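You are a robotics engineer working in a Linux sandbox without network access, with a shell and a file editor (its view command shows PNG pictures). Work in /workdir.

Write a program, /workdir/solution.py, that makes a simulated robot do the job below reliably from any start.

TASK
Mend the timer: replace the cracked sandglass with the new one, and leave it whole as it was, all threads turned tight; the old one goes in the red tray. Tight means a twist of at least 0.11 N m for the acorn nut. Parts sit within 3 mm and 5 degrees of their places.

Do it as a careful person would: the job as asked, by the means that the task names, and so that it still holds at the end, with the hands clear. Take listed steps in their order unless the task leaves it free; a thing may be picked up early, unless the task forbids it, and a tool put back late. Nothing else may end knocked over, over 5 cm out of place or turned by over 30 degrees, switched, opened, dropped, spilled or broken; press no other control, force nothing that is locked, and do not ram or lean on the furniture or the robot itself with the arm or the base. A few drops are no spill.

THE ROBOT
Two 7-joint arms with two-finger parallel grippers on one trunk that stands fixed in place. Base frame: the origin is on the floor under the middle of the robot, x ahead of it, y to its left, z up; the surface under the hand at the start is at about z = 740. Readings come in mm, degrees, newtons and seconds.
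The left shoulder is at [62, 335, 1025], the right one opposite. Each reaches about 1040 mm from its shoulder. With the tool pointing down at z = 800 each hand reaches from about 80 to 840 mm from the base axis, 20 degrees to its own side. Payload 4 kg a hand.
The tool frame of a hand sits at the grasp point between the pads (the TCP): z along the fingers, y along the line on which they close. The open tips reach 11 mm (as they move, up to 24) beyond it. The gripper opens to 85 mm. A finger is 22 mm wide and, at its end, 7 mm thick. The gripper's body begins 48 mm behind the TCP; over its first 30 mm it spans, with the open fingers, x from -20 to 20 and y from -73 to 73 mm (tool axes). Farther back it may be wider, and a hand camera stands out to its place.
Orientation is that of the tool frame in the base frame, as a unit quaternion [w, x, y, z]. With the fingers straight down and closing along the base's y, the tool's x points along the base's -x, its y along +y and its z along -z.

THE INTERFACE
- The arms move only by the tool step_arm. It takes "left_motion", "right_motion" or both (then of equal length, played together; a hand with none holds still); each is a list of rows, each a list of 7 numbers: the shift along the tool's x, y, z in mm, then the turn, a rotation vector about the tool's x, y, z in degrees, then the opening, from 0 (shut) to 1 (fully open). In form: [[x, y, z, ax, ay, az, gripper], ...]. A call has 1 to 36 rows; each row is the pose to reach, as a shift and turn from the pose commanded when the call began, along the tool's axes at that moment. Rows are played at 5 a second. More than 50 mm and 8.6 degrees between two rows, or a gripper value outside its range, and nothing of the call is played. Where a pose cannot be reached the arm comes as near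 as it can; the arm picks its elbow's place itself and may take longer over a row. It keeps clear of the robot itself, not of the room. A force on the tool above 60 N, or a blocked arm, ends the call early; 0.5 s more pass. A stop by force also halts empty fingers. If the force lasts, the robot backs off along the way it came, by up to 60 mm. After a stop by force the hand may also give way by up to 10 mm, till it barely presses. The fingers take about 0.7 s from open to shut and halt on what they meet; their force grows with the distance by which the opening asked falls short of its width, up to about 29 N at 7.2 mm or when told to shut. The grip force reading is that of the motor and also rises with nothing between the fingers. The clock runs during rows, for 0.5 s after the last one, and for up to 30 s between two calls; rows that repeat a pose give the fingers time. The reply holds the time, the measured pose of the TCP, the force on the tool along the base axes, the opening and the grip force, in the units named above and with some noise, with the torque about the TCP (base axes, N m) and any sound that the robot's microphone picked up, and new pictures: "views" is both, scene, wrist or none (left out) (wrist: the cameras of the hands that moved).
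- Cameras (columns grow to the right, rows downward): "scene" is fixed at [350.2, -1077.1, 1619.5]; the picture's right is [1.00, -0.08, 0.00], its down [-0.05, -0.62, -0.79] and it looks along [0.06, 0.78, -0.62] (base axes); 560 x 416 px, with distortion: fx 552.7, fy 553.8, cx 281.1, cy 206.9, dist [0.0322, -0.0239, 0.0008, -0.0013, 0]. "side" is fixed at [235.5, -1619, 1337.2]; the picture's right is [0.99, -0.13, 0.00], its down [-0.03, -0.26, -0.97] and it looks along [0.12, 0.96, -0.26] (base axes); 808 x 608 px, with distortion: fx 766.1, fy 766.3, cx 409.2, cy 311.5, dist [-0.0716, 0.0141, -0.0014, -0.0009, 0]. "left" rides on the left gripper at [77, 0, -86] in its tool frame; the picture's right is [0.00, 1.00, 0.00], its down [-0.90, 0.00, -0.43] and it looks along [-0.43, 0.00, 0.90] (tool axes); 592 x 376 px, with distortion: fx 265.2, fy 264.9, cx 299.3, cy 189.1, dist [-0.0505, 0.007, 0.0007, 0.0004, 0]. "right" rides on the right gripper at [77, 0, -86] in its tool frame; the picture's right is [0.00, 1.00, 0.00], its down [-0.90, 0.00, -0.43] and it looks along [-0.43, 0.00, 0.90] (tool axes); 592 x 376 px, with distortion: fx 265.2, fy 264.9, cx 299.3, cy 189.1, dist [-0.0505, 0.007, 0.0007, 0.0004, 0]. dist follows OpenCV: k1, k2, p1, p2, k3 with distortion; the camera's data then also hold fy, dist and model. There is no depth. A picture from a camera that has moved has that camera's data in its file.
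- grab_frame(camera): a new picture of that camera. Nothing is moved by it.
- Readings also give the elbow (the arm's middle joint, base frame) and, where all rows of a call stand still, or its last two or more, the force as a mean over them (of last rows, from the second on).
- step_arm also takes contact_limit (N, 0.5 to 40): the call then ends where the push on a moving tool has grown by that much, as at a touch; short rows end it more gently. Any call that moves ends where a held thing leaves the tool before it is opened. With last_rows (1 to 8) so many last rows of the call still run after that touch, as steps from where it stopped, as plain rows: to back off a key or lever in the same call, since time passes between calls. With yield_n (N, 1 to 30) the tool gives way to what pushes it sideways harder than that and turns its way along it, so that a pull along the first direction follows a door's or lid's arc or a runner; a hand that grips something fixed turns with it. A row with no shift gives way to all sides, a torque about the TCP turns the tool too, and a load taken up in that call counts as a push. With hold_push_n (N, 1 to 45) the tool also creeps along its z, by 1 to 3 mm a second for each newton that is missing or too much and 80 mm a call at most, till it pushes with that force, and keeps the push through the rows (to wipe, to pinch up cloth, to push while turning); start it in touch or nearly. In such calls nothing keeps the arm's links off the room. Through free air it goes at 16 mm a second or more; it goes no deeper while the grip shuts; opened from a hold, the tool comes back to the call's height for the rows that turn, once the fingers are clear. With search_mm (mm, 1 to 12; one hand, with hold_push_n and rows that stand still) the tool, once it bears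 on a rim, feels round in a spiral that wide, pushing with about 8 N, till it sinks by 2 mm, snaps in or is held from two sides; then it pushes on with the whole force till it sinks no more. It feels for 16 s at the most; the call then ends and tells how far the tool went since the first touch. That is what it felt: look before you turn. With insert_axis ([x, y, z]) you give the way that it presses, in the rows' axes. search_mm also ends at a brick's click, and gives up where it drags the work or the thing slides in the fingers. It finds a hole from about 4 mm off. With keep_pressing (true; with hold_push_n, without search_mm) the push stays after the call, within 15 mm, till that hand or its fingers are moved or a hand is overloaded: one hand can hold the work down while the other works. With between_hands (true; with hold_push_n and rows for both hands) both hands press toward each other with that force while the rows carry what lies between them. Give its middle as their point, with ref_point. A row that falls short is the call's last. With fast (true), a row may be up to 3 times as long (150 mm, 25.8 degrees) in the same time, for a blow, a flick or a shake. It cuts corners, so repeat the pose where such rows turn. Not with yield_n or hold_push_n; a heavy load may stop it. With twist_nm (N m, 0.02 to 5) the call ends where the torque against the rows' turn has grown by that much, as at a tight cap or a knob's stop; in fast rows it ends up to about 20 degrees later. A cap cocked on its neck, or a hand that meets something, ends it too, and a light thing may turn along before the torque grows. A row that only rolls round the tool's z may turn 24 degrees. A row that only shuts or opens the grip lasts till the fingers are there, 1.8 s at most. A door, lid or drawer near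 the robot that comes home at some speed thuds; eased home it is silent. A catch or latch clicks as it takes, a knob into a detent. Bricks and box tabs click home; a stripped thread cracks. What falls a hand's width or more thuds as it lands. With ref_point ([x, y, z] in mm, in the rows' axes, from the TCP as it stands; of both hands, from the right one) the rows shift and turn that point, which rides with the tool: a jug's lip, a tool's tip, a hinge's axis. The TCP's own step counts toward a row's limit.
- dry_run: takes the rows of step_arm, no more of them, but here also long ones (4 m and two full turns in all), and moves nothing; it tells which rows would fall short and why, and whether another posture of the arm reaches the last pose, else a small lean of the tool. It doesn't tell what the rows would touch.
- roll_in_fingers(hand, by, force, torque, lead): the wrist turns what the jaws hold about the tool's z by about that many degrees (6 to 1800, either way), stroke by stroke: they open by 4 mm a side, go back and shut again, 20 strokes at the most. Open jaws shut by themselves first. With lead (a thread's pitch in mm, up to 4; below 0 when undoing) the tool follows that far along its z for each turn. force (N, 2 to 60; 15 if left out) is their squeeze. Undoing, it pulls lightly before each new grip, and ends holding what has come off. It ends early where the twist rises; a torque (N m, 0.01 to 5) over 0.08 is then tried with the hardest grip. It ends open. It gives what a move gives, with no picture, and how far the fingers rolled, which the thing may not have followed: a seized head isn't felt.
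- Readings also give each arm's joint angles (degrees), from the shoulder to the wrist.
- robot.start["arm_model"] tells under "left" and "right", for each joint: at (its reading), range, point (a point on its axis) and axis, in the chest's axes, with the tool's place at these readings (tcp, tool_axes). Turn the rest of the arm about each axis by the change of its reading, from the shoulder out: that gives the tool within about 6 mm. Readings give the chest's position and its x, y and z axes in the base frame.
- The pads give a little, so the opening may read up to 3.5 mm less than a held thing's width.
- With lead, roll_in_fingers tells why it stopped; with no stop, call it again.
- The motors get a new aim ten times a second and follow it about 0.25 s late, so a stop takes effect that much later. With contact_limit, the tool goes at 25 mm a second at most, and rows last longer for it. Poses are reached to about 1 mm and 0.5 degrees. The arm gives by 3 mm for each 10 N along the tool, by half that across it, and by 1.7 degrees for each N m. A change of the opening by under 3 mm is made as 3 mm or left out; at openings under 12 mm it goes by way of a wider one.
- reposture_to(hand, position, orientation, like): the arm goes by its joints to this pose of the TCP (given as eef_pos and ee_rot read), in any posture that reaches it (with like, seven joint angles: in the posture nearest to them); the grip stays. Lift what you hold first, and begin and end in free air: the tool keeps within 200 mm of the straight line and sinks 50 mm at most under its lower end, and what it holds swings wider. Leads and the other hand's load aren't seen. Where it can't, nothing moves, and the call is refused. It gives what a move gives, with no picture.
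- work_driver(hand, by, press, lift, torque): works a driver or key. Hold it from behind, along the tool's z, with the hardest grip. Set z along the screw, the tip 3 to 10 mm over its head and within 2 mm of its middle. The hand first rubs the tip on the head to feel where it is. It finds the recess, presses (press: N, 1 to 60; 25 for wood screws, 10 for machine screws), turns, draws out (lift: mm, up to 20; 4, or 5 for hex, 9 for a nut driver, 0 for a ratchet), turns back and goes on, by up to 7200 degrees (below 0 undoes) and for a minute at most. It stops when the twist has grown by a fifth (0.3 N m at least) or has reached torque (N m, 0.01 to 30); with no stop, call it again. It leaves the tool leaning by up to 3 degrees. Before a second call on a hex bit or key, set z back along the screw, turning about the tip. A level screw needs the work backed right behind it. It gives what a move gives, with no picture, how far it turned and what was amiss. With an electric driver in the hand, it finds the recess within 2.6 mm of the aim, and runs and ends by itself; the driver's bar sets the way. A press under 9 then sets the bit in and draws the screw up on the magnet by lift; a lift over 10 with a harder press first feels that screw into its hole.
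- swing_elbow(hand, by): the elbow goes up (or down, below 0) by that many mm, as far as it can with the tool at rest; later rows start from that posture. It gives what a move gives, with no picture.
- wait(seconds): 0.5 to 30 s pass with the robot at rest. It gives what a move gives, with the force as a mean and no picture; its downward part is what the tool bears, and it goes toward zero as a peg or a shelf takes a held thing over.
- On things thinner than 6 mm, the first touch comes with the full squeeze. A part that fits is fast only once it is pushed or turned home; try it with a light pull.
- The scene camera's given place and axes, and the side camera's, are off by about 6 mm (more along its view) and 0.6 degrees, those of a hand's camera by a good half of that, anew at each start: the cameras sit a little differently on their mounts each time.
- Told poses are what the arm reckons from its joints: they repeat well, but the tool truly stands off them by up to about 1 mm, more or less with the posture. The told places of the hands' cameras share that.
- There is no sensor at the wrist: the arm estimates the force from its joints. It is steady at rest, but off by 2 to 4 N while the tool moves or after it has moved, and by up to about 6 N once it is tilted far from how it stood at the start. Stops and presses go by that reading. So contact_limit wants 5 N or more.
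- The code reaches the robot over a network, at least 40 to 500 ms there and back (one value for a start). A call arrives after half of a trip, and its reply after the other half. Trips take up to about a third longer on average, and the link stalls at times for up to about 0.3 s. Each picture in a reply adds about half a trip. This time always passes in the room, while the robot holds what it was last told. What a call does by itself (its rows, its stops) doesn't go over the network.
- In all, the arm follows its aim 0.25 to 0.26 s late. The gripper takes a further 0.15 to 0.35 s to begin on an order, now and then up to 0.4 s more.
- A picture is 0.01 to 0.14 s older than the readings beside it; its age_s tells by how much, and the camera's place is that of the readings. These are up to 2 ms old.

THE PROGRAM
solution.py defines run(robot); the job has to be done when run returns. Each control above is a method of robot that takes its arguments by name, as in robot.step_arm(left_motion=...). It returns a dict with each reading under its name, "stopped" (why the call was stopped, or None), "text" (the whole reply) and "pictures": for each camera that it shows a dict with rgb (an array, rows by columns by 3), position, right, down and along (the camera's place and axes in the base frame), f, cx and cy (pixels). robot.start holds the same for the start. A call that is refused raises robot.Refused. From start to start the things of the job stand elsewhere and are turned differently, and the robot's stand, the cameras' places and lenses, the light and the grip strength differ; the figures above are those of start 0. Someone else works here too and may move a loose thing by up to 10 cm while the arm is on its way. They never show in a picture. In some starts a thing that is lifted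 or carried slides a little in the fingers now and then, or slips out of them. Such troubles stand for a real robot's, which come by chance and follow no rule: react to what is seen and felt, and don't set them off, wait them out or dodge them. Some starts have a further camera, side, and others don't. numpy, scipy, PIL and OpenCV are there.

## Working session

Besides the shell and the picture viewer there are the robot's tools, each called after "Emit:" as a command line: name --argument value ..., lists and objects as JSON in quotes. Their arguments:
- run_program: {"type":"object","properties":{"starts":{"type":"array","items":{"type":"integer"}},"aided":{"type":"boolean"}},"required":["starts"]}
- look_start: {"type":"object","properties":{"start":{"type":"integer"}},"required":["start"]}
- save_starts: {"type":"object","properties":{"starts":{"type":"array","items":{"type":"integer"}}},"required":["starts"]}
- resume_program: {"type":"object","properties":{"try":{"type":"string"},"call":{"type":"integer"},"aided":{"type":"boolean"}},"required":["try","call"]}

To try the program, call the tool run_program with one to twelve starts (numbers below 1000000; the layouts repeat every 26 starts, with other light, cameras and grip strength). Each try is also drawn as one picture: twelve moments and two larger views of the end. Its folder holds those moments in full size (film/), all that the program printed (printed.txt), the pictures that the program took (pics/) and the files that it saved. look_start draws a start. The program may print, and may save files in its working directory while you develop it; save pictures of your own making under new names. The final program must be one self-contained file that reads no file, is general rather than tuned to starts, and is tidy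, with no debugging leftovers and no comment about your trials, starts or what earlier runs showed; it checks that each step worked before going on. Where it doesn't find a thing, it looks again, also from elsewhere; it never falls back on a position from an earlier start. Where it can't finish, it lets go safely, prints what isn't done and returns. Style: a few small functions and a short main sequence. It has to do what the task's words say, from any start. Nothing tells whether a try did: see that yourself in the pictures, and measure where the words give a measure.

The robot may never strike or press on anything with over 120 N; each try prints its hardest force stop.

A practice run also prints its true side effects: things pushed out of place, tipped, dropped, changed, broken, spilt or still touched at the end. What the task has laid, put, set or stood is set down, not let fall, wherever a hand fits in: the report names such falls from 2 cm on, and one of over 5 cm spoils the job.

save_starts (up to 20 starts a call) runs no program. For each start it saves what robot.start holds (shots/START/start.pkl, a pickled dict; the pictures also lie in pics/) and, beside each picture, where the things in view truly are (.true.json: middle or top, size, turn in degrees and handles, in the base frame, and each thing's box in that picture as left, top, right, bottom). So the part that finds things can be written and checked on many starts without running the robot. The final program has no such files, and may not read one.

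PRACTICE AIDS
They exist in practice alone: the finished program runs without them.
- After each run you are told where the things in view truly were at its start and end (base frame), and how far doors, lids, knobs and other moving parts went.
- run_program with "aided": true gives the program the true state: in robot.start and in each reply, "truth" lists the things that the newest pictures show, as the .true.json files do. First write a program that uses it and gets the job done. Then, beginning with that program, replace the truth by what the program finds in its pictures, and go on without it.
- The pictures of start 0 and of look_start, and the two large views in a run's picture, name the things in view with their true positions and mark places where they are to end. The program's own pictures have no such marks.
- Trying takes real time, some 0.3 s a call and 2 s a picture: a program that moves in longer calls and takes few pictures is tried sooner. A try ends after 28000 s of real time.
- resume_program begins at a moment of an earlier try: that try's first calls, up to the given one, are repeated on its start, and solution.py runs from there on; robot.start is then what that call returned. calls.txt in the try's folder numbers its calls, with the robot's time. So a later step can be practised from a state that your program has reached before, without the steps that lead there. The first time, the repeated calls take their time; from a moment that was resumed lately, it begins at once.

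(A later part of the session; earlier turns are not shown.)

View /tmp/m.png

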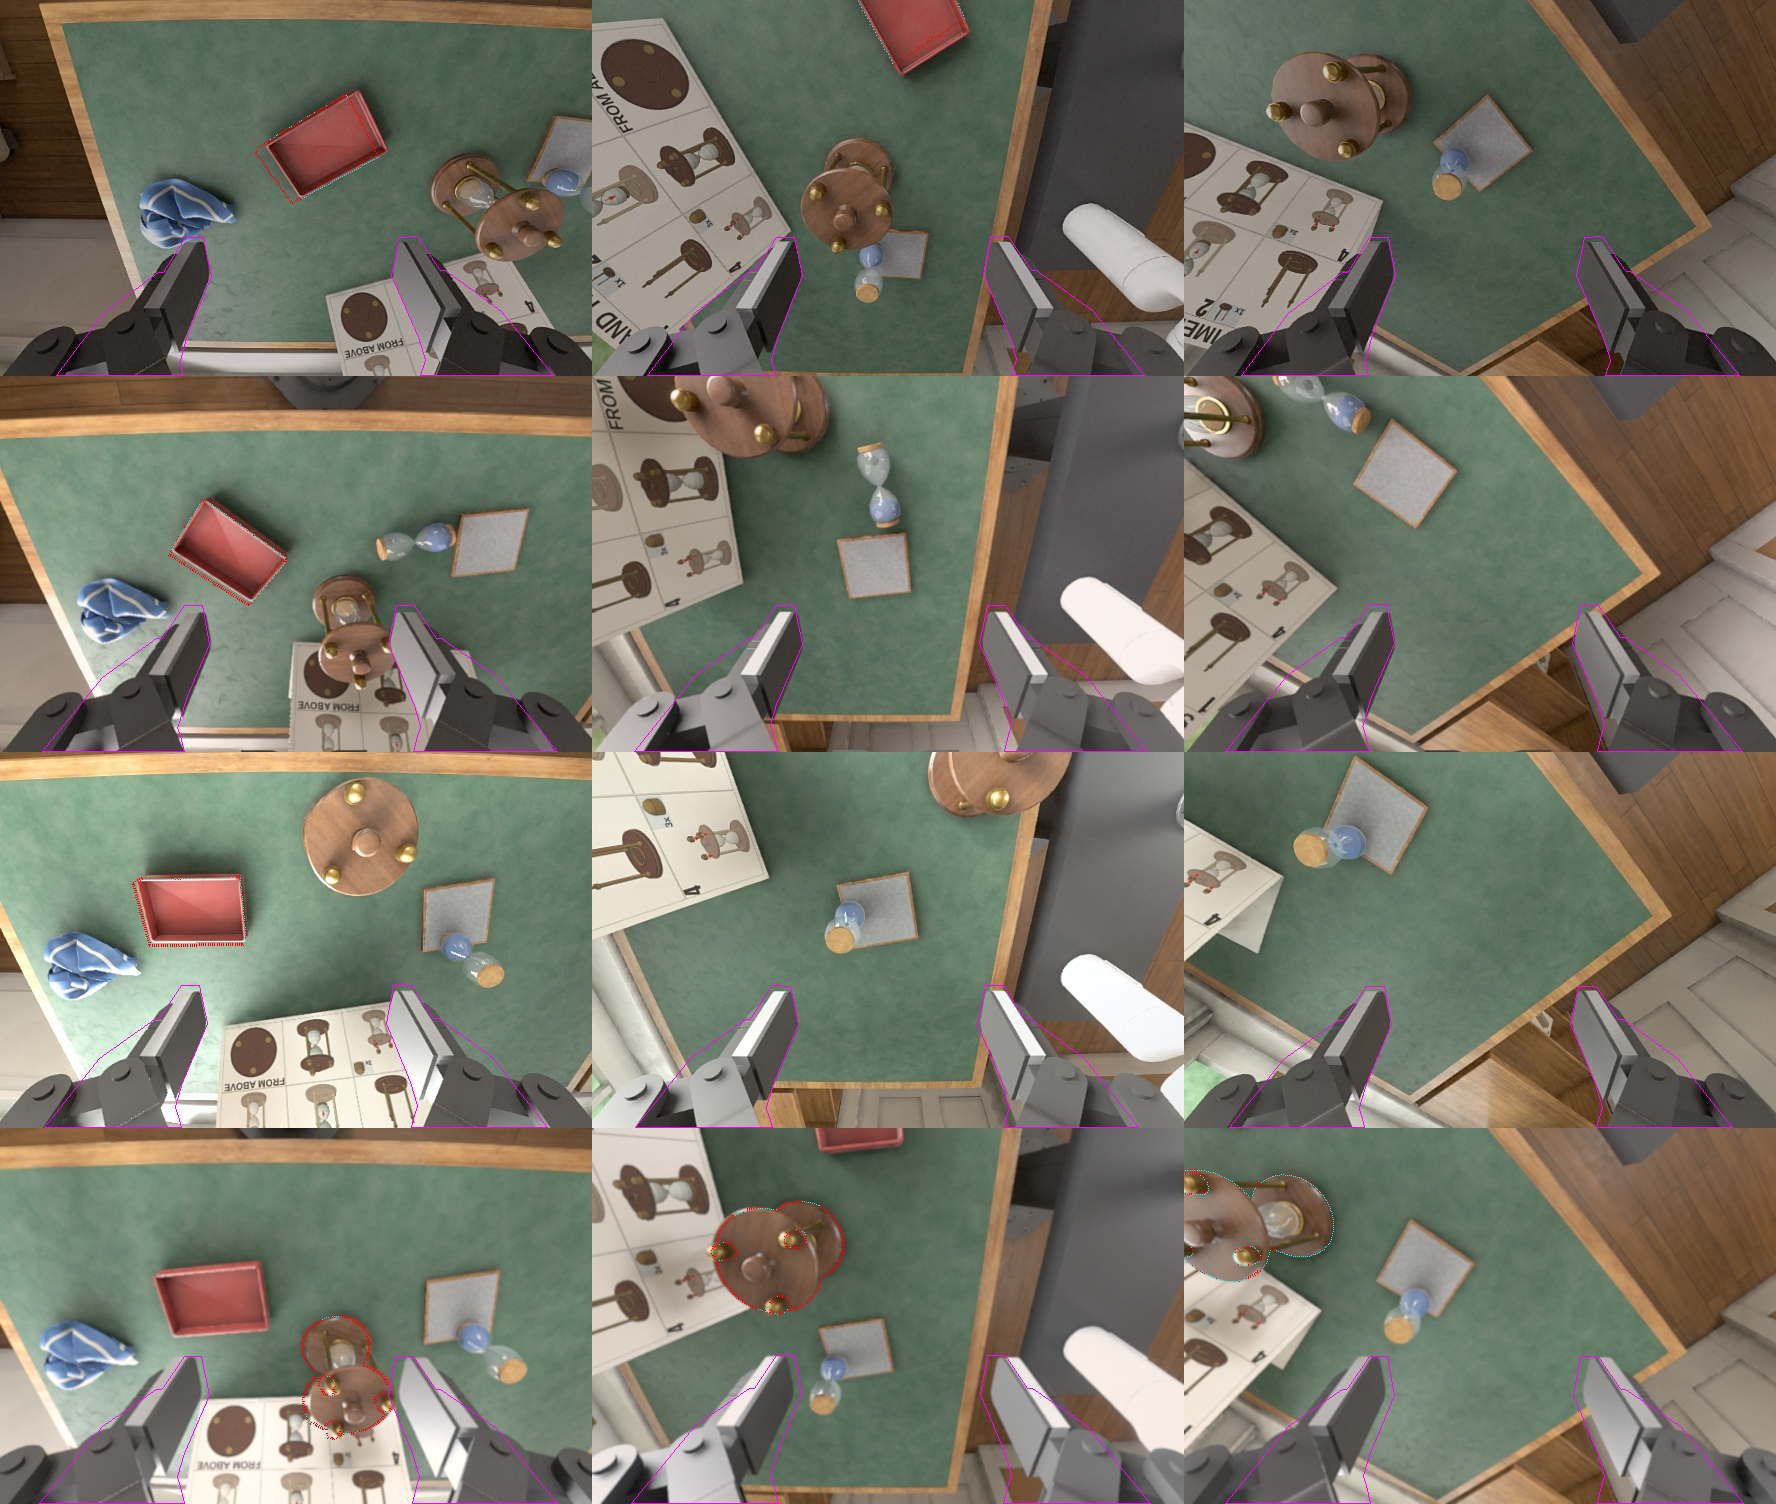

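```bash
cd /workdir; sed -n 1,470p dev/main.py
```

```text
"""Mend the sand timer with the left hand, guided by its wrist camera.

Lengths are in mm and angles in degrees. A pose is [x, y, z, roll, pitch, yaw] in the base frame.
"""
from contextlib import suppress

import cv2
import numpy as np
from scipy.spatial.transform import Rotation

TABLE = 740.0
SHOULDER = np.array([60.0, 330.0])
REACH = 635.0    # farthest from the shoulder that the timer can stand to be worked on
CLEAR = 965.0    # height at which the hand passes over the timer
SLANT = 30.0     # lean of the hand on a thing that lies or is hard to get at
STROKE = 288.0   # one turn of the wrist on a nut
THREAD = 6.0     # how far a nut rises till it is free; the pitch is 1 mm
TORQUE = 0.16    # N m, to which the nuts are tightened
LOOKOUTS = [(400, -110, 0), (470, 110, 90), (490, 380, 90)]
GOOD, SURE = 0.35, 0.75  # matches of a shape that count as seen, and as beyond doubt
CELL = 4
GRID = np.dstack(np.meshgrid(np.arange(200, 800, CELL), np.arange(-420, 700, CELL))).astype(float)
FELT = np.array([0.76, 1.0, 0.79])
COLOURS = {'wood': (22, 16, 0.12), 'brass': (46, 18, 0.35), 'cork': (36, 12, 0.3),  # hue, spread, saturation
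           'red': (0, 12, 0.4), 'blue': (222, 25, 0.15), 'felt': (135, 45, 0.1)}


class Trouble(Exception):
    """A step did not work."""


# Geometry

def unit(angle):
    return np.stack([np.cos(np.radians(angle)), np.sin(np.radians(angle))], -1)


def heading(vector):
    return np.degrees(np.arctan2(vector[1], vector[0]))


def bearing(point):
    """Direction from the shoulder. The wrist turns from about 25 to 335 degrees beyond it."""
    return heading(point[:2] - SHOULDER)


def wrap(angle, low=-180, period=360):
    return (angle - low) % period + low


def distance(a, b):
    return np.linalg.norm(a[..., :2] - b[:2], axis=-1)


def turn_of(pose):
    return Rotation.from_euler('xyz', pose[3:], degrees=True)


def place(pose, points):
    return turn_of(pose).apply(points) + pose[:3]


def pointing_down(yaw_and_lean):
    return Rotation.from_euler('ZY', np.multiply(yaw_and_lean, [1, -1]) + [0, 180], degrees=True)


# The things. A shape is a list of convex parts, each a material (None for clear glass) and its corner points.

def lathe(stuff, rings, at=(0, 0, 0), sides=60):
    circle = unit(np.arange(sides) * 360 / sides)
    return stuff, np.vstack([np.c_[r * circle, np.full(sides, z)] for r, z in rings]) + at


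def on_post(k, z):
    return np.r_[50 * unit(90 + 120 * k), z]


class Thing:
    """A loose thing: how it looks, how it is gripped, and where it was last seen."""
    rest = TABLE               # height of its origin when it is on the table
    grasp = width = 0          # where on its axis it is gripped, and how wide it is there
    side_grasp = None          # the point at which it is gripped when it lies, if it can lie
    period = 0                 # the turn after which it looks the same, unless it is round
    cue = 0                    # where on its axis its colour shows
    play = (2, 2, 3, 2, 2, 2)  # how far it may shift in the fingers
    seat = home = None         # its point in the whole timer, and its present one while it is on the timer
    pose = None

    def shape(self):
        return self.parts

    def corners(self):
        return place(self.pose, np.vstack([points for _, points in self.shape()]))

    def axis(self):
        return turn_of(self.pose).apply([0, 0, 1])

    def lies(self):
        return self.axis()[2] < 0.7

    def settle(self, floor=0):
        """Note that it has come to rest."""
        roll, yaw = (90, heading(self.axis()) + 90) if self.lies() else (0, self.pose[5])
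        self.pose = np.r_[self.pose[:2], self.rest + floor, roll, 0, yaw]

    def grasp_point(self, yaw=0, lean=0):
        """On a low thing, a leaning hand stands back so that its fingertips meet it."""
        point = place(self.pose, self.side_grasp if self.lies() else [0, 0, self.grasp])
        return point + (self.width < 30) * lean / SLANT * np.r_[-12 * unit(yaw), 2.5]

    def cue_height(self):
        return self.rest + 5

    def slack(self, pose):
        """How far each number of its pose may be off when it is at rest."""
        return np.array([4, 4, 0, 0, 0, 5 if pose[3] or self.period else 0])

    def guesses(self, spot, floor):
        """The poses that it may have if its colour shows at a spot."""
        yaw, half = 0 if self.pose is None else self.pose[5], self.period / 2
        for turn in np.arange(-half, half + 1, 10):
            yield np.r_[spot, self.rest + floor, 0, 0, yaw + turn]
        for turn in range(0, 360, 15) if self.side_grasp else ():
            yield np.r_[spot - self.cue * unit(turn - 90), self.rest + floor, 90, 0, turn]


class Nut(Thing):
    name, colour, radius = 'acorn nut', 'brass', 10.5
    rest, grasp, width, side_grasp = TABLE + 10.5, 15, 20.6, (0, 15, 0)
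    play = (0, 0, 3, 0, 0, 0)  # it is too small to show more than its sliding down
    parts = [lathe('brass', [(10.5, -10.5), (10.5, 2.5)]),
             lathe('brass', [(9.25 * c, 2.5 + 9 * s) for c, s in unit(np.arange(0, 90, 12))])]

    def __init__(self, post):
        self.seat = self.home = on_post(post, 168.5)

    def rise(self):
        return self.home[2] - self.seat[2]


class Plate(Thing):
    name, colour, radius = 'top plate', 'wood', 64
    rest, grasp, width, period = TABLE + 4, 38, 27.5, 120
    seat = home = np.array([0, 0, 148.0])
    parts = [lathe('wood', [(62.5, 0), (64, 1.5), (64, 8.5), (62.5, 10)], sides=120),
             lathe(None, [(14, 10), (14, 33), (10, 37)]),
             *(lathe('hole', [(3.4, 10.1)], on_post(k, 0)) for k in range(3))]


class Glass(Thing):
    radius, rest, grasp, width, side_grasp = 24, TABLE + 25.5, 92, 51, (0, 3, 78)
    play = (2, 2, 3, 2, 2, 0)
    seat = np.array([0, 0, 44.0])

    def __init__(self, name, sand=None, home=None):
        bulb = [(20, -19), (24.5, -12), (25.75, -4), (25.6, 4), (22.4, 12), (18.2, 20), (13, 28), (3, 39)]
        self.name, self.home = name, home
        self.colour, self.cue = (sand, 0) if sand else ('cork', -22)
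        self.parts = [lathe('cork', [(20, -26), (20, -19.3)]), lathe(sand, [(r - 0.75, z) for r, z in bulb]),
                      lathe(None, [(r, 78 - z) for r, z in bulb]), lathe('cork', [(20, 97.3), (20, 104)])]

    def slack(self, pose):
        """It may stand on its board."""
        return super().slack(pose) + [0, 0, 0.3 if pose[3] else 4, 0, 0, 0]


class Tray(Thing):
    name, colour, radius, period = 'tray', 'red', 55, 180
    parts = [('red', np.array([(x, y, z) for x in range(-90, 91, 10) for y in range(-60, 61, 10) for z in (0, 30)
                               if abs(x) == 90 or abs(y) == 60], float))]


class Timer(Thing):
    """The frame, with the parts that are on it."""
    name, colour, radius = 'timer', 'wood', 64
    grasp, width, period = 186, 27.5, 120
    parts = [lathe('wood', [(65.9, 0), (65.9, 8), (63, 18)], sides=120)]

    def __init__(self, plate, nuts, glasses):
        self.plate, self.nuts, self.glasses = plate, nuts, glasses

    def shape(self):
        if self.plate.home is None:
            pieces = [(4.3, 24, 70), (4.3, 70, 110), (4.3, 110, 144), (7, 144, 149), (3, 149, 165)]
            mounted = [(None, points + glass.home) for glass in self.glasses if glass.home is not None
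                       for _, points in glass.parts]
        else:
            pieces = [(3, 158, 165)]
            mounted = [(stuff, points + part.home) for part in (self.plate, *self.nuts) if part.home is not None
                       for stuff, points in part.parts if stuff != 'hole']
        posts = [lathe('brass', [(r, low), (r, high)], on_post(k, 0)) for r, low, high in pieces for k in range(3)]
        return self.parts + posts + mounted

    def cue_height(self):
        return TABLE + (14 if self.plate.home is None else 156)

    def slack(self, pose):
        return np.array([4, 4, 0.4 if self.plate.home is None else 1, 0, 0, 5])

    def pose_at(self, point):
        return np.r_[place(self.pose, point), self.pose[3:]]


# Seeing

class View:
    """A picture of the wrist camera, with the pixels that the gripper hides."""
    mount = np.zeros(6)  # how the camera truly sits, against what the robot tells
    gain = np.ones(3)

    def __init__(self, picture, tcp, turn, opening):
        self.picture = picture
        self.rgb = (picture['rgb'] * View.gain).astype(np.float32)
        self.hidden = np.zeros(self.rgb.shape[:2], np.uint8)
        tip, y = 24 - 13 * (opening / 85) ** 2.5, opening / 2
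        for link in ([(11, y, y + 8, tip), (11, y, y + 8, tip - 38)],
                     [(7, y, y + 13, tip - 17), (14, y, y + 16, tip - 42)],
                     [(14, y - 2, y + 16, tip - 42), (18, y / 2, 55, tip - 75)]):
            corners = np.array([(s * x, w, z) for x, *ys, z in link for w in ys for s in (1, -1)])
            for side in (1, -1):
                self.hide(tcp + turn.apply(corners * [1, side, 1]))

    def hide(self, points):
        cv2.fillConvexPoly(self.hidden, cv2.convexHull(self.project(points).astype(np.int32)), 1)

    def project(self, points, mount=None):
        pic, mount = self.picture, View.mount if mount is None else mount
        told = (points - pic['position']) @ np.array([pic['right'], pic['down'], pic['along']]).T
        true = (told - mount[:3]) @ Rotation.from_rotvec(mount[3:], degrees=True).as_matrix()
        x, y = np.clip(np.moveaxis(true[..., :2] / np.maximum(true[..., 2:], 1), -1, 0), -2, 2)
        k1, k2, p1, p2, k3 = pic['dist']
        r2 = np.minimum(x * x + y * y, 2.5)
        scale = 1 + k1 * r2 + k2 * r2 ** 2 + k3 * r2 ** 3
        return np.stack([pic['f'] * (x * scale + 2 * p1 * x * y + p2 * (r2 + 2 * x * x)) + pic['cx'],
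                         pic['fy'] * (y * scale + 2 * p2 * x * y + p1 * (r2 + 2 * y * y)) + pic['cy']], -1)


def white_balance(rgb):
    pixels = rgb.reshape(-1, 3) + 1.0
    green = (2 * pixels[:, 1] - pixels[:, 0] - pixels[:, 2]) / (pixels.sum(1) + 60)
    felt = np.median(pixels[green > np.quantile(green, 0.8)], axis=0)
    return FELT * felt[1] / felt


def sample(image, uv, outside=0, how=cv2.INTER_LINEAR):
    return cv2.remap(image, uv.astype(np.float32), None, how, borderValue=outside)


def outline(view, parts, pose, mount):
    """Points on the visible outline of a shape, with their pixels, outward normals and materials."""
    parts = sorted(parts, key=lambda part: place(pose, part[1])[:, 2].max() + 9 * (part[0] == 'hole'))
    label, rows = np.zeros_like(view.hidden), []
    for number, (_, points) in enumerate(parts, 1):
        uv = view.project(place(pose, points), mount).astype(np.float32)
        hull = cv2.convexHull(uv, returnPoints=False)[:, 0]
        cv2.fillConvexPoly(label, (uv[hull] * 16).astype(np.int32), number, shift=4)
        loop = np.c_[points, uv][np.r_[hull, hull[0]]]
        way = np.r_[0, np.cumsum(np.hypot(*np.diff(loop[:, 3:], axis=0).T))]
        stops = np.linspace(0, way[-1], int(np.clip(way[-1] / 2, 12, 150)), endpoint=False)
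        loop = np.stack([np.interp(stops, way, column) for column in loop.T], 1)
        along = np.roll(loop[:, 3:], -1, 0) - np.roll(loop[:, 3:], 1, 0)
        rows.append(np.c_[loop, unit(heading(along.T) - 90), np.full(len(loop), number)])
    label[view.hidden > 0] = 255
    points, uv, normal, number = np.split(np.vstack(rows), [3, 5, 7], axis=1)
    across = sample(label, uv[:, None] + normal[:, None] * [[-2], [0], [2], [3.5]], 255, cv2.INTER_NEAREST)
    stuffs = np.array([''] + [stuff or '' for stuff, _ in parts] + [''] * 255)
    stuff = stuffs[number[:, 0].astype(int)]
    keep = (across.max(1) <= number[:, 0]) & (stuffs[across[:, 2]] != stuff) & (stuff != '')
    return points[keep], uv[keep], normal[keep], stuff[keep]


def nearest_edges(view, uv, normal, stuff, span):
    """The pixel and strength of the best colour edge across each outline point. Only a hole has felt inside."""
    steps = np.arange(-span - 1, span + 1.1, 0.5)
    line = uv[:, None] + steps[:, None] * normal[:, None]
    rgb = sum(sample(view.rgb, line + k * normal[:, None, ::-1] * [1, -1]) for k in (-1, 0, 1)) / 3
    colour = rgb @ [[-1, 0, 0.12], [1, 1, 0.12], [0, -1, 0.12]] / (rgb.mean((1, 2), keepdims=True) + 20)
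    green = colour[..., :2].min(2)
    backward = (green[:, :-4] > np.maximum(green[:, 4:], 0.05)) & (stuff != 'hole')[:, None]
    change, steps = np.linalg.norm(colour[:, 4:] - colour[:, :-4], axis=2) * ~backward, steps[2:-2]
    best = np.clip((change * np.exp(-0.5 * (steps / span) ** 2)).argmax(1), 2, len(steps) - 3)
    before, peak, after = (change[np.arange(len(uv)), best + k] for k in (-2, 0, 2))
    sharp = (peak > before) & (peak > after)
    offset = steps[best] + np.where(sharp, 0.5 * (after - before) / (2 * peak - before - after + 1e-9), 0)
    return uv + offset[:, None] * normal, np.minimum(sharp * peak / 0.15, 1)


def fit(views, parts, pose, slack, spans=(10, 6, 3, 3), calibrate=False, strict=True):
    """Move a shape's outline onto the edges in the views. Gives the pose and how well it matches, 0 to 1.

    A strict match is that of the material which matches worst.
    """
    first, x = np.r_[pose, View.mount], np.zeros(12)
    scale = np.r_[slack, calibrate * np.array([4, 4, 4, 0.5, 0.5, 0.5])]
    for span in spans:
        lines = [(view, *outline(view, parts, *np.split(first + scale * x, 2))) for view in views]
        lines = [(view, points, normal, stuff, *nearest_edges(view, uv, normal, stuff, span))
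                 for view, points, uv, normal, stuff in lines if len(uv)]
        if sum(len(line[1]) for line in lines) < 15:
            return pose, 0.0
        stuff, strength = (np.concatenate([line[k] for line in lines]) for k in (3, 5))

        def misses(x):
            trial, mount = np.split(first + scale * x, 2)
            return np.concatenate([((view.project(place(trial, points), mount) - edge) * normal).sum(1)
                                   for view, points, normal, _, edge, _ in lines])

        miss = misses(x)
        slope = np.stack([100 * (misses(x + e / 100) - miss) if e @ scale else 0 * miss for e in np.eye(12)], 1)
        for _ in range(4):
            weighted = slope.T * strength / (1 + (5 * miss / span) ** 2)
            x = x - np.linalg.solve(weighted @ slope + 2 * np.eye(12), weighted @ miss + 2 * x)
            miss = misses(x)
    pose, View.mount = np.split(first + scale * x, 2)
    hit = strength * (abs(miss) < 1.2)
    groups = [hit[stuff == s] for s in set(stuff)] if strict else [hit]
    return pose, min(group.sum() / (len(group) + 2) for group in groups if len(group) > 4)


def colour_map(views, colour, z):
    """For each cell of the grid at that height, the share of the views that show it in that colour."""
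    hue, spread, saturation = COLOURS[colour]
    votes, seen = 0, 0
    for view in views:
        hsv = cv2.cvtColor(view.rgb, cv2.COLOR_RGB2HSV)
        match = (abs(wrap(hsv[..., 0] - hue)) < spread) & (hsv[..., 1] > saturation)
        free = (view.hidden == 0).astype(np.float32)
        uv = view.project(np.dstack([GRID, np.full(GRID.shape[:2], z)]))
        votes, seen = votes + sample(free * match, uv), seen + sample(free, uv)
    return votes / np.maximum(seen, 1)


def patches(views, thing, floor):
    """Places on the table, within reach, that show the thing's colour and no felt under it; the best first."""
    share, felt = colour_map(views, thing.colour, thing.cue_height() + floor), colour_map(views, 'felt', TABLE + floor)
    table, size = np.zeros_like(felt), thing.radius / CELL
    cells = cv2.findNonZero(cv2.medianBlur(np.uint8(felt > 0.4), 5))
    if cells is not None:
        cv2.fillConvexPoly(table, cv2.convexHull(cells), 1)
    score = cv2.GaussianBlur(share, (0, 0), 0.6 * size) - cv2.GaussianBlur(share, (0, 0), 1.2 * size)
    score *= (1 - cv2.GaussianBlur(felt, (0, 0), 0.5 * size)) * table * (distance(GRID, SHOULDER) < 860)
    for _ in range(6):
        if score.max() > 0.03:
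            spot = GRID.reshape(-1, 2)[score.argmax()]
            score[distance(GRID, spot) < thing.radius] = 0
            yield spot


def find(views, thing, floor=0, least=GOOD):
    """Try the thing's shape on the patches of its colour. Notes the best pose, and tells whether there is one."""
    found = False
    for spot in patches(views, thing, floor):
        fits = [fit(views, thing.shape(), guess, 2 * thing.slack(guess), (12, 8, 4))
                for guess in thing.guesses(spot, floor)]
        pose = max(fits, key=lambda result: result[1])[0]
        pose, match = fit(views, thing.shape(), pose, thing.slack(pose), (4, 3))
        if match > least:
            thing.pose, least, found = pose, match, True
        if match > SURE:
            break
    return found


# Moving

class Hand:
    """The left hand and its load. Its yaw is the way its camera faces; a lean below 0 lifts the camera."""

    def __init__(self, robot):
        self.robot, self.asked, self.load, self.lost = robot, 85.0, None, None
        self.read(robot.start)

    def read(self, reply):
        self.pos, self.width = np.array(reply['left_eef_pos'], float), float(reply['left_opening'])
        self.turn = Rotation.from_quat(np.roll(reply['left_ee_rot'], -1))
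        _, y, z = self.turn.as_matrix().T
        self.yaw = wrap(heading(y) - 90, bearing(self.pos) - reply['left_joint angles'][6])
        self.lean = heading([-z[2], z[:2] @ unit(self.yaw)])
        if self.load:
            angles = (self.turn * self.load_turn).as_euler('xyz', degrees=True)
            self.load.pose = np.r_[self.pos + self.turn.apply(self.load_offset), angles]
        return reply['stopped']

    def play(self, rows, **limits):
        rows = [[*map(float, row), self.asked / 85] for row in rows]
        stopped = self.read(self.robot.step_arm(left_motion=rows, **limits))
        if self.load and (self.width < self.load.width / 2 or 'left the tool' in (stopped or '')):
            self.lost, self.load = self.load, None
            raise Trouble(f'the {self.lost.name} slipped out of the fingers')
        if stopped and not limits:
            raise Trouble(stopped)
        return stopped

    def go(self, xy=None, z=None, yaw=None, lean=None, step=35, **limits):
        """Move in a straight line. Tells whether a touch ended the move."""
        askew = (pointing_down([self.yaw, self.lean]).inv() * self.turn).as_rotvec(degrees=True)
        start = np.r_[self.pos, self.yaw, self.lean, askew]
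        end = np.r_[start[:2] if xy is None else xy[:2],
                    [old if new is None else new for old, new in zip(start[2:], (z, yaw, lean))], 0, 0, 0]
        length, turn, twist = map(np.linalg.norm, np.split(end - start, [3, 5]))
        way = [*np.linspace(start, end, int(max(length / step, (turn + twist) / 7.5)) + 2)[1:], end]
        for leg in np.array_split(way, int(np.ceil(len(way) / 36))):
            back = self.turn.inv()
            turns = back * pointing_down(leg[:, 3:5]) * Rotation.from_rotvec(leg[:, 5:], degrees=True)
            if self.play(np.c_[back.apply(leg[:, :3] - self.pos), turns.as_rotvec(degrees=True)], **limits):
                return True
        return False

    def rise(self):
        """Go up till the hand and its load clear the timer."""
        level = max(CLEAR, self.pos[2] + 918 - self.load.corners()[:, 2].min()) if self.load else CLEAR
        if self.pos[2] < level - 3:
            self.go(z=level, step=20)
        return level

    def travel(self, xy, yaw, lean=None):
        level = self.rise()
        self.go(xy, level, yaw, lean)

    def straighten(self):
        """Go up, and bring the arm back to its plain posture by way of a place near the shoulder."""
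        self.rise()
        self.go(SHOULDER + 315 * unit(-30), 1100, 150, 0)
        with suppress(self.robot.Refused):
            self.read(self.robot.reposture_to(
                hand='left', position=[*map(float, SHOULDER + 465 * unit(-30)), 1100], like=[30, 25, 0, 70, 0, 85, 0],
                orientation=np.roll(pointing_down([150, 0]).as_quat(), 1).tolist()))

    def bring(self, goal, above=0, **how):
        """Bring the load, upright or level as it is, to a pose or some way above it."""
        axis = self.load.axis()
        tilt = [axis[2], axis[:2] @ unit(self.yaw)]
        lean = self.lean + (wrap(heading(tilt), -45, 90) if np.hypot(*tilt) > 0.5 else 0)
        yaw = self.yaw + (wrap(goal[5] - self.load.pose[5], -60, 120) if self.load.period and len(goal) > 3 else 0)
        tcp = goal[:3] + [0, 0, above] - pointing_down([yaw, lean]).apply(self.load_offset)
        return self.go(tcp, tcp[2], yaw, lean, **how)

    def jaws(self, opening):
        self.asked = min(opening, 85)
        self.play([[0] * 6])

    def roll(self, angle, lead=0):
        """Turn about the fingers' axis, clockwise from above, sinking by lead for each turn."""
        angles = np.linspace(0, angle, int(np.ceil(abs(angle) / 24)) + 1)
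        self.play([[0, 0, lead * a / 360, 0, 0, a] for a in angles])

    def grip(self, width):
        self.jaws(0)
        if abs(self.width - width) > 3.5:
            raise Trouble('the fingers did not close on the part')

    def hold(self, thing):
        """Note how the thing sits in the fingers."""
        back = self.turn.inv()
        self.load, thing.home = thing, None
        self.load_offset, self.load_turn = back.apply(thing.pose[:3] - self.pos), back * turn_of(thing.pose)

    def release(self):
        self.load = None
        self.jaws(self.width + 18)
        self.rise()

    def look(self, play=None):
        """Take a picture, check in it how the load sits, and mask the load."""
        view = View(self.robot.grab_frame(camera='left')['pictures']['left'], self.pos, self.turn, self.width)
        if self.load:
            play = self.load.play if play is None else play
            pose, match = fit([view], self.load.shape(), self.load.pose, play, strict=False)
            if match > GOOD:
                self.load.pose = pose
```

```bash
cd /workdir; sed -n 470,920p dev/main.py
```

```text
                self.load.pose = pose
                self.hold(self.load)
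            for _, points in self.load.shape():
                view.hide(place(self.load.pose, points))
        return view


def park_right_hand(robot):
    turn = Rotation.from_quat(np.roll(robot.start['right_ee_rot'], -1))
    shift = turn.inv().apply(np.array([330, -480, 1130]) - robot.start['right_eef_pos'])
    count = int(np.linalg.norm(shift) / 35) + 1
    robot.step_arm(right_motion=[[*map(float, shift * (k + 1) / count), 0, 0, 0, 1] for k in range(count)])


# Handling things

def facing(offset, period=120):
    """A choice of the hand's yaw: at an offset to a thing's own, and near the middle of the wrist's range."""
    return lambda thing: wrap(thing.pose[5] + offset, bearing(thing.pose) + 180 - period / 2, period)


def wrist_at(angle):
    return lambda thing: bearing(thing.pose) + angle


class Bench:
    """The things on the table, and the ways to find, take and place them."""

    def __init__(self, robot):
        self.hand, self.views, self.surveys = Hand(robot), [], 0
        self.plate, self.tray, self.nuts = Plate(), Tray(), [Nut(post) for post in range(3)]
        self.old, self.new = Glass('old sandglass', home=Glass.seat), Glass('new sandglass', sand='blue')
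        self.timer = Timer(self.plate, self.nuts, [self.old, self.new])
        self.origin = np.zeros(6)  # the pose in which the timer is to be left

    def others(self, thing):
        """What else is known to stand on the table."""
        things = [self.timer, self.tray, self.plate, self.old, self.new, *self.nuts]
        return [t for t in things if t not in (thing, self.hand.load) and t.home is None and t.pose is not None]

    def survey(self):
        """Look the table over, each time from somewhat different places."""
        self.hand.rise()
        aside = 50 * unit(135 * self.surveys) * bool(self.surveys)
        self.views, self.surveys = [], self.surveys + 1
        for x, y, yaw in LOOKOUTS:
            self.hand.go(np.array([x, y]) + aside, 1130, yaw, 0)
            self.views.append(self.hand.look())

    def search(self, thing, views, least=GOOD):
        """Look for a thing in pictures, but not where they show other things."""
        for other in self.others(thing):
            for view in views if other is not self.tray else ():
                view.hide(other.corners())
        return find(views, thing, least=least)

    def seek(self, thing):
        self.survey()
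        if not self.search(thing, self.views):
            raise Trouble(f'the {thing.name} is nowhere to be seen')

    def spot(self, thing, firm=False):
        """Find a thing: where it was, else anywhere in the picture, else from the lookouts."""
        if thing.home is not None:
            view = self.spot(self.timer)
            thing.pose = self.timer.pose_at(thing.home)
            return view
        view, before = self.hand.look(), thing.pose
        pose, match = fit([view], thing.shape(), before, thing.slack(before) * (0.03 if firm else 1))
        if match > GOOD:
            thing.pose = pose
        if match < SURE and not firm and not self.search(thing, [view], max(match, GOOD) + 0.15) and match <= GOOD:
            self.seek(thing)
        if thing is self.timer and distance(thing.pose, before) > 30:  # someone wants it there
            self.origin = self.origin + thing.pose - before
        return view

    def gauge(self, part, view):
        """Measure how high a part sits on the timer. Tells whether it is there at all."""
        guess = self.timer.pose_at(part.home)
        pose, match = fit([view], part.shape(), guess, [0, 0, 3, 0, 0, 0])
        if match < GOOD or abs(pose[2] - guess[2]) > 9:
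            return False
        part.home, part.pose = part.home + (pose - guess)[:3], pose
        return True

    def trace(self, thing):
        """See whether a thing that got lost has landed on the timer. If not, it is to be looked for on the table."""
        hand, timer = self.hand, self.timer
        thing.settle()
        if thing is timer or distance(thing.pose, timer.pose) > 120:
            return
        hand.go(timer.pose, 1060, wrist_at(180)(timer), 0)
        view = hand.look()
        for height in 0, 6, 17:
            thing.home = thing.seat + [0, 0, height]
            if self.gauge(thing, view):
                return
        thing.home = None
        if thing in self.nuts:
            for nut in self.nuts:
                if nut.home is not None:
                    nut.pose = timer.pose_at(nut.home)
                    view.hide(nut.corners())
            if find([view], thing, floor=158, least=0.55) and distance(thing.pose, timer.pose) > timer.radius:
                thing.settle()

    def visit(self, thing, yaw, lean=None, aside=0):
        """Go over or beside a thing, till it is seen where it was expected. yaw is a function of the thing."""
        for _ in range(4):
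            if thing.home is not None:
                thing.pose = self.timer.pose_at(thing.home)
            expected, side = thing.grasp_point(), unit(yaw(thing) + 90)
            stand = expected[:2] + aside * side * (-1 if side @ unit(bearing(expected)) > 0 else 1)
            self.hand.travel(stand, yaw(thing), lean)
            self.spot(thing)
            if distance(thing.grasp_point(), expected) < 12 and distance(self.hand.pos, stand) < 30:
                return
        raise Trouble(f'the hand does not get to the {thing.name}')

    def room(self, thing, yaw, lean):
        """How far the hand, taken as a few balls, keeps from other things and from the ends of the wrist's range."""
        half, points = thing.width / 2, np.vstack([other.corners() for other in self.others(thing)])
        balls = np.array([(0, half + 10, 10, 13), (0, -half - 10, 10, 13), (0, half + 25, -50, 25),
                          (0, -half - 25, -50, 25), (77, 0, -86, 30), (0, 0, -110, 45), (0, 0, -190, 50)])
        centres = thing.grasp_point(yaw, lean) + pointing_down([yaw, lean]).apply(balls[:, :3])
        gaps = [distance(points[points[:, 2] > centre[2] - size], centre).min(initial=999) - size
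                for centre, size in zip(centres, balls[:, 3])]
        return min(*gaps, (140 - abs(yaw - bearing(thing.pose) - 180)) / 4)

    def take(self, thing, yaw, lean):
        """Come down on a thing that has just been seen, grip it and lift it a little."""
        hand, before, point = self.hand, thing.pose, thing.grasp_point(yaw(thing), lean)
        hand.asked = thing.width + 20
        hand.travel(point, yaw(thing), lean)
        if hand.pos[2] > point[2] + 70:
            if hand.go(z=point[2] + 50, contact_limit=10):
                raise Trouble(f'something is in the way to the {thing.name}')
            self.spot(thing)
        point = thing.grasp_point(hand.yaw, lean)
        if distance(point, hand.pos) > 15 or abs(wrap(thing.pose - before))[3:].max() > 20:
            raise Trouble(f'the {thing.name} has moved')
        hand.go(point, yaw=wrap(yaw(thing), hand.yaw - 30, 60))
        hand.go(point, point[2], step=5, contact_limit=10)
        hand.grip(thing.width)
        hand.hold(thing)
        hand.look([2, 2, 0, 0, 0, 0] if thing in self.nuts else None)
        hand.go(z=hand.pos[2] + 22, step=2.5)

    def set_up(self, thing):
        """Stand a thing up if it lies and the hand gets at it from the right side; else move it into the open."""
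        hand = self.hand
        turns = range(90, 450, 15 if not thing.lies() else 90 if thing in self.nuts else 180)
        rooms = {turn: self.room(thing, facing(turn, 360)(thing), SLANT) for turn in turns}
        if not thing.lies() or rooms[90] <= 0:
            self.take(thing, facing(max(rooms, key=rooms.get), 360), SLANT)
            self.park()
            return
        self.take(thing, facing(90, 360), SLANT)
        xy = self.free_spot(thing, np.array([515, 450]), behind=(0, 100, 200))
        hand.travel(xy, hand.yaw + bearing(xy) - bearing(hand.pos))
        hand.go(yaw=90)
        hand.go(lean=SLANT - 90)
        self.put_down(xy)

    def approach(self, thing, yaw, lean=0):
        """Go over a thing, having first stood it in the open if it lies or leaves the hand no room."""
        for _ in range(5):
            self.visit(thing, yaw, 0)
            if thing.home is not None or (not thing.lies() and self.room(thing, yaw(thing), lean) > 0):
                return
            self.set_up(thing)
        raise Trouble(f'the {thing.name} does not stand free')

    def fetch(self, thing, yaw, lean=0):
        self.approach(thing, yaw, lean)
        self.take(thing, yaw, lean)

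    def free_spot(self, thing, near, behind=(0,)):
        """A place on bare felt with room for the thing, and for the hand over it or behind it along y."""
        size = distance(thing.corners(), thing.pose).max() if thing.lies() else thing.radius
        felt = cv2.medianBlur(np.uint8(colour_map(self.views, 'felt', TABLE) > 0.3), 3)
        room = CELL * cv2.distanceTransform(felt, cv2.DIST_L2, 5) - size - 25
        for other in self.others(thing):
            keep_off = 125 if other.grasp > 50 or thing.grasp > 50 or thing.lies() else thing.radius + 30
            for y in behind:
                room = np.minimum(room, distance(GRID + [0, y], other.pose) - other.radius - keep_off)
        room[(abs(distance(GRID, SHOULDER) - 480) > 120) | (GRID[..., 0] > 620)] = -1
        if room.max() <= 0:
            raise Trouble(f'there is no room for the {thing.name}')
        worth = np.where(room > 0, np.minimum(room, 50) - 0.25 * distance(GRID, near), -np.inf)
        return GRID.reshape(-1, 2)[worth.argmax()]

    def put_down(self, where, floor=0):
        """Set the load down at a place or pose."""
        hand, thing = self.hand, self.hand.load
        goal = np.r_[where[:2], thing.rest + floor, where[3:]]
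        hand.bring(goal, 40)
        hand.look()
        hand.bring(goal, 14, step=10)
        for _ in range(2):
            touched = hand.bring(goal, -9, step=1.5, contact_limit=8 if thing is self.timer else 6)
            if thing.pose[2] < goal[2] + 3 or not touched:
                break
        if thing.pose[2] > goal[2] + 12:
            raise Trouble(f'something is under the {thing.name}')
        thing.settle(floor)
        hand.release()

    def park(self):
        thing = self.hand.load
        xy = self.free_spot(thing, self.timer.pose)
        self.hand.travel(xy, bearing(xy) + (90 if thing.lies() else 180))
        self.put_down(xy)

    def seat(self, yaw, depth, tolerance, twist=0):
        """Lower the load by depth into its seat, a nut with a twist onto its thread. The fingers stay shut."""
        hand, timer, thing = self.hand, self.timer, self.hand.load
        point, hides_timer = thing.seat + [0, 0, THREAD * bool(twist)], thing not in self.nuts
        for nudge in (0, 0), (1, 0), (-1, 0), (0, 1), (0, -1):
            self.visit(timer, yaw, aside=120 * hides_timer)
            hand.travel(place(timer.pose, point), yaw(timer))
            for above in depth + 14, depth + 4, depth + 3:
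                goal = timer.pose_at(point) + np.r_[1.2 * hand.turn.apply([*nudge, 0]), 0, 0, 0]
                hand.bring(goal, above, step=20)
                if above > depth + 3:
                    self.spot(timer, firm=hides_timer)
            hand.bring(goal, -3, step=1, contact_limit=6)
            hand.roll(twist, lead=2.5)
            hand.look()
            if thing.pose[2] < place(timer.pose, point)[2] + tolerance:
                hand.load, thing.home = None, point - [0, 0, twist / 360]
                return
            hand.roll(-1.1 * twist, lead=1)
            hand.go(z=hand.pos[2] + depth + 6, step=2)
        raise Trouble(f'the {thing.name} does not go into its place')


# The steps

def calibrate_camera(bench):
    """Find the timer, and learn how the camera sits from four views of it."""
    hand, timer, views = bench.hand, bench.timer, []
    View.mount = np.zeros(6)
    hand.straighten()
    bench.seek(timer)
    bench.visit(timer, wrist_at(45))
    middle, way = timer.pose[:2], bearing(timer.pose)
    timer.pose[2] = TABLE
    for wrist, inward, sideways in (45, 20, 0), (135, 20, 50), (225, 40, 0), (315, 20, -50):
        hand.travel(middle - inward * unit(way) + sideways * unit(way + 90), way + wrist)
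        views.append(hand.look())
        View.mount = np.zeros(6)
        timer.pose, _ = fit(views, timer.shape(), timer.pose, [5, 5, 0, 0, 0, 5], (20, 16, 12, 8, 5, 3, 3), True)
    if min(fit([view], timer.shape(), timer.pose, np.zeros(6), (3,))[1] for view in views) < GOOD:
        raise Trouble('the views of the timer do not agree')
    bench.origin = timer.pose


def find_parts(bench):
    for thing in bench.tray, bench.new:
        if not bench.search(thing, bench.views):
            bench.seek(thing)


def stand_new_glass(bench):
    if bench.new.lies():
        bench.approach(bench.new, facing(90))


def carry_timer(bench, where):
    bench.fetch(bench.timer, facing(30, 60))
    bench.put_down(where)


def draw_timer_near(bench):
    pose = bench.timer.pose
    if distance(pose, SHOULDER) > REACH + 8:
        carry_timer(bench, SHOULDER + REACH * unit(bearing(pose)))


def return_timer(bench):
    """Put it back if it was drawn near, or has crept under the wrist's strokes."""
    bench.visit(bench.timer, wrist_at(180))
    if distance(bench.timer.pose, bench.origin) > 15 or abs(wrap(bench.timer.pose[5] - bench.origin[5])) > 14:
        carry_timer(bench, bench.origin)


def reach_nut(bench, nut, wrist):
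    """Bring the open fingers round a nut on its stud, and measure how high it sits."""
    hand = bench.hand
    hand.asked = 40
    bench.visit(nut, wrist_at(wrist), 0)
    hand.go(nut.pose, nut.grasp_point()[2] + 22)
    if not bench.gauge(nut, bench.spot(nut)):
        hand.lost, nut.home = nut, None
        raise Trouble('the nut is not on its stud')
    if distance(nut.pose, hand.pos) > 8:
        raise Trouble('the hand does not get to the nut')
    hand.asked = 33
    hand.go(nut.pose, nut.grasp_point()[2], step=8)


def centre_on(bench, nut):
    """The light timer is dragged along unless the wrist turns about the nut's own axis."""
    bench.spot(nut)
    if distance(nut.pose, bench.hand.pos) > 6:
        raise Trouble('the nut is not between the fingers')
    for _ in range(2):
        if np.linalg.norm(nut.grasp_point() - bench.hand.pos) > 0.5:
            bench.hand.go(nut.pose, nut.grasp_point()[2], lean=0)


def stroke(hand, nut, angle):
    hand.grip(nut.width)
    hand.roll(angle, lead=1)
    nut.home = nut.home - [0, 0, angle / 360]


def wind_back(hand, angle):
    hand.jaws(33)
    hand.roll(-angle)


def turn_off(bench, nut):
    """Turn a nut till it is free of its thread, and lift it off."""
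    hand = bench.hand
    reach_nut(bench, nut, 180 - STROKE / 2)
    strokes = int(np.ceil((THREAD + 0.35 - max(nut.rise() - 0.5, 0)) * 360 / STROKE))
    for left in reversed(range(max(strokes, 1))):
        centre_on(bench, nut)
        stroke(hand, nut, -STROKE)
        if left:
            wind_back(hand, -STROKE)
    low = hand.pos[2]
    if hand.go(z=low + 8, step=2, contact_limit=6):
        hand.go(z=low)
        raise Trouble('the nut is still on its thread')
    nut.pose = np.r_[hand.pos - [0, 0, nut.grasp], 0, 0, 0]
    hand.hold(nut)


def unscrew(bench, nut):
    if nut.home is None:
        bench.fetch(nut, wrist_at(180))
    else:
        turn_off(bench, nut)
    bench.park()


def remove_plate(bench):
    bench.fetch(bench.plate, facing(30))
    bench.park()


def discard_old_glass(bench):
    """The hand leans outward, so that it also reaches a far tray."""
    bench.fetch(bench.old, facing(90), lean=-25)
    bench.visit(bench.tray, wrist_at(180), -25)
    bench.put_down(bench.tray.pose, floor=4)
    bench.spot(bench.tray)
    bench.spot(bench.old)
    if distance(place(bench.old.pose, [0, 0, 39]), bench.tray.pose) > 55:
        raise Trouble('the old sandglass is not in the tray')


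def insert_new_glass(bench):
    bench.fetch(bench.new, facing(90))
    bench.seat(facing(90), depth=6, tolerance=2.5)
    bench.hand.release()


def replace_plate(bench):
    bench.fetch(bench.plate, facing(30))
    bench.seat(facing(bench.hand.yaw - bench.plate.pose[5]), depth=18, tolerance=2)
    bench.hand.release()


def tighten(bench, nut):
    hand = bench.hand
    centre_on(bench, nut)
    stopped = hand.read(hand.robot.roll_in_fingers(hand='left', by=1080, force=30, torque=TORQUE, lead=1))
    hand.release()
    nut.home = nut.seat
    if 'torque asked' not in (stopped or ''):
        raise Trouble('the nut has not come tight')
    if not bench.gauge(nut, bench.spot(nut)) or nut.rise() > 2.5:
        raise Trouble('the nut is not down on the plate')
    nut.home = nut.seat


def screw_on(bench, nut):
    hand = bench.hand
    if nut.home is None:
        bench.fetch(nut, wrist_at(180))
        bench.seat(lambda timer: bearing(place(timer.pose, nut.seat)) + 305, depth=2, tolerance=0.7, twist=270)
        wind_back(hand, STROKE)
    else:
        reach_nut(bench, nut, 180 + STROKE / 2)
        nut.home = nut.home - [0, 0, 1]  # quick strokes must end short of the plate
    while nut.rise() > STROKE / 360 + 0.3:
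        centre_on(bench, nut)
        stroke(hand, nut, STROKE)
        wind_back(hand, STROKE)
    tighten(bench, nut)


def let_go(bench):
    """Set down what the hand carries, get the hand clear, and see where a thing that got lost has landed."""
    hand = bench.hand
    if hand.load is bench.timer:
        bench.put_down(bench.timer.pose)
    if not hand.load:
        hand.release()
    hand.straighten()
    if hand.load:
        bench.survey()
        bench.park()
    if hand.lost:
        bench.trace(hand.lost)
        hand.lost = None


def attempt(bench, step, *arguments):
    """Do a step, letting go and starting over after a trouble. Tells whether it worked."""
    for troubles in range(8):
        try:
            if troubles:
                let_go(bench)
            step(bench, *arguments)
            return True
        except (Trouble, bench.hand.robot.Refused) as trouble:
            print(f'{step.__name__}: {trouble}')
    return False


def run(robot):
    View.gain = white_balance(robot.start['pictures']['left']['rgb'])
    bench = Bench(robot)
    park_right_hand(robot)
    steps = [(calibrate_camera,), (find_parts,), (stand_new_glass,), (draw_timer_near,),
             *((unscrew, nut) for nut in bench.nuts), (remove_plate,), (discard_old_glass,), (insert_new_glass,),
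             (replace_plate,), *((screw_on, nut) for nut in bench.nuts), (return_timer,)]
    while steps and attempt(bench, *steps[0]):
        steps.pop(0)
    attempt(bench, let_go)
    left = dict.fromkeys(step.__name__.replace('_', ' ') for step, *_ in steps)
    print('Not done: ' + ', '.join(left) if left else 'The timer is mended.')
```

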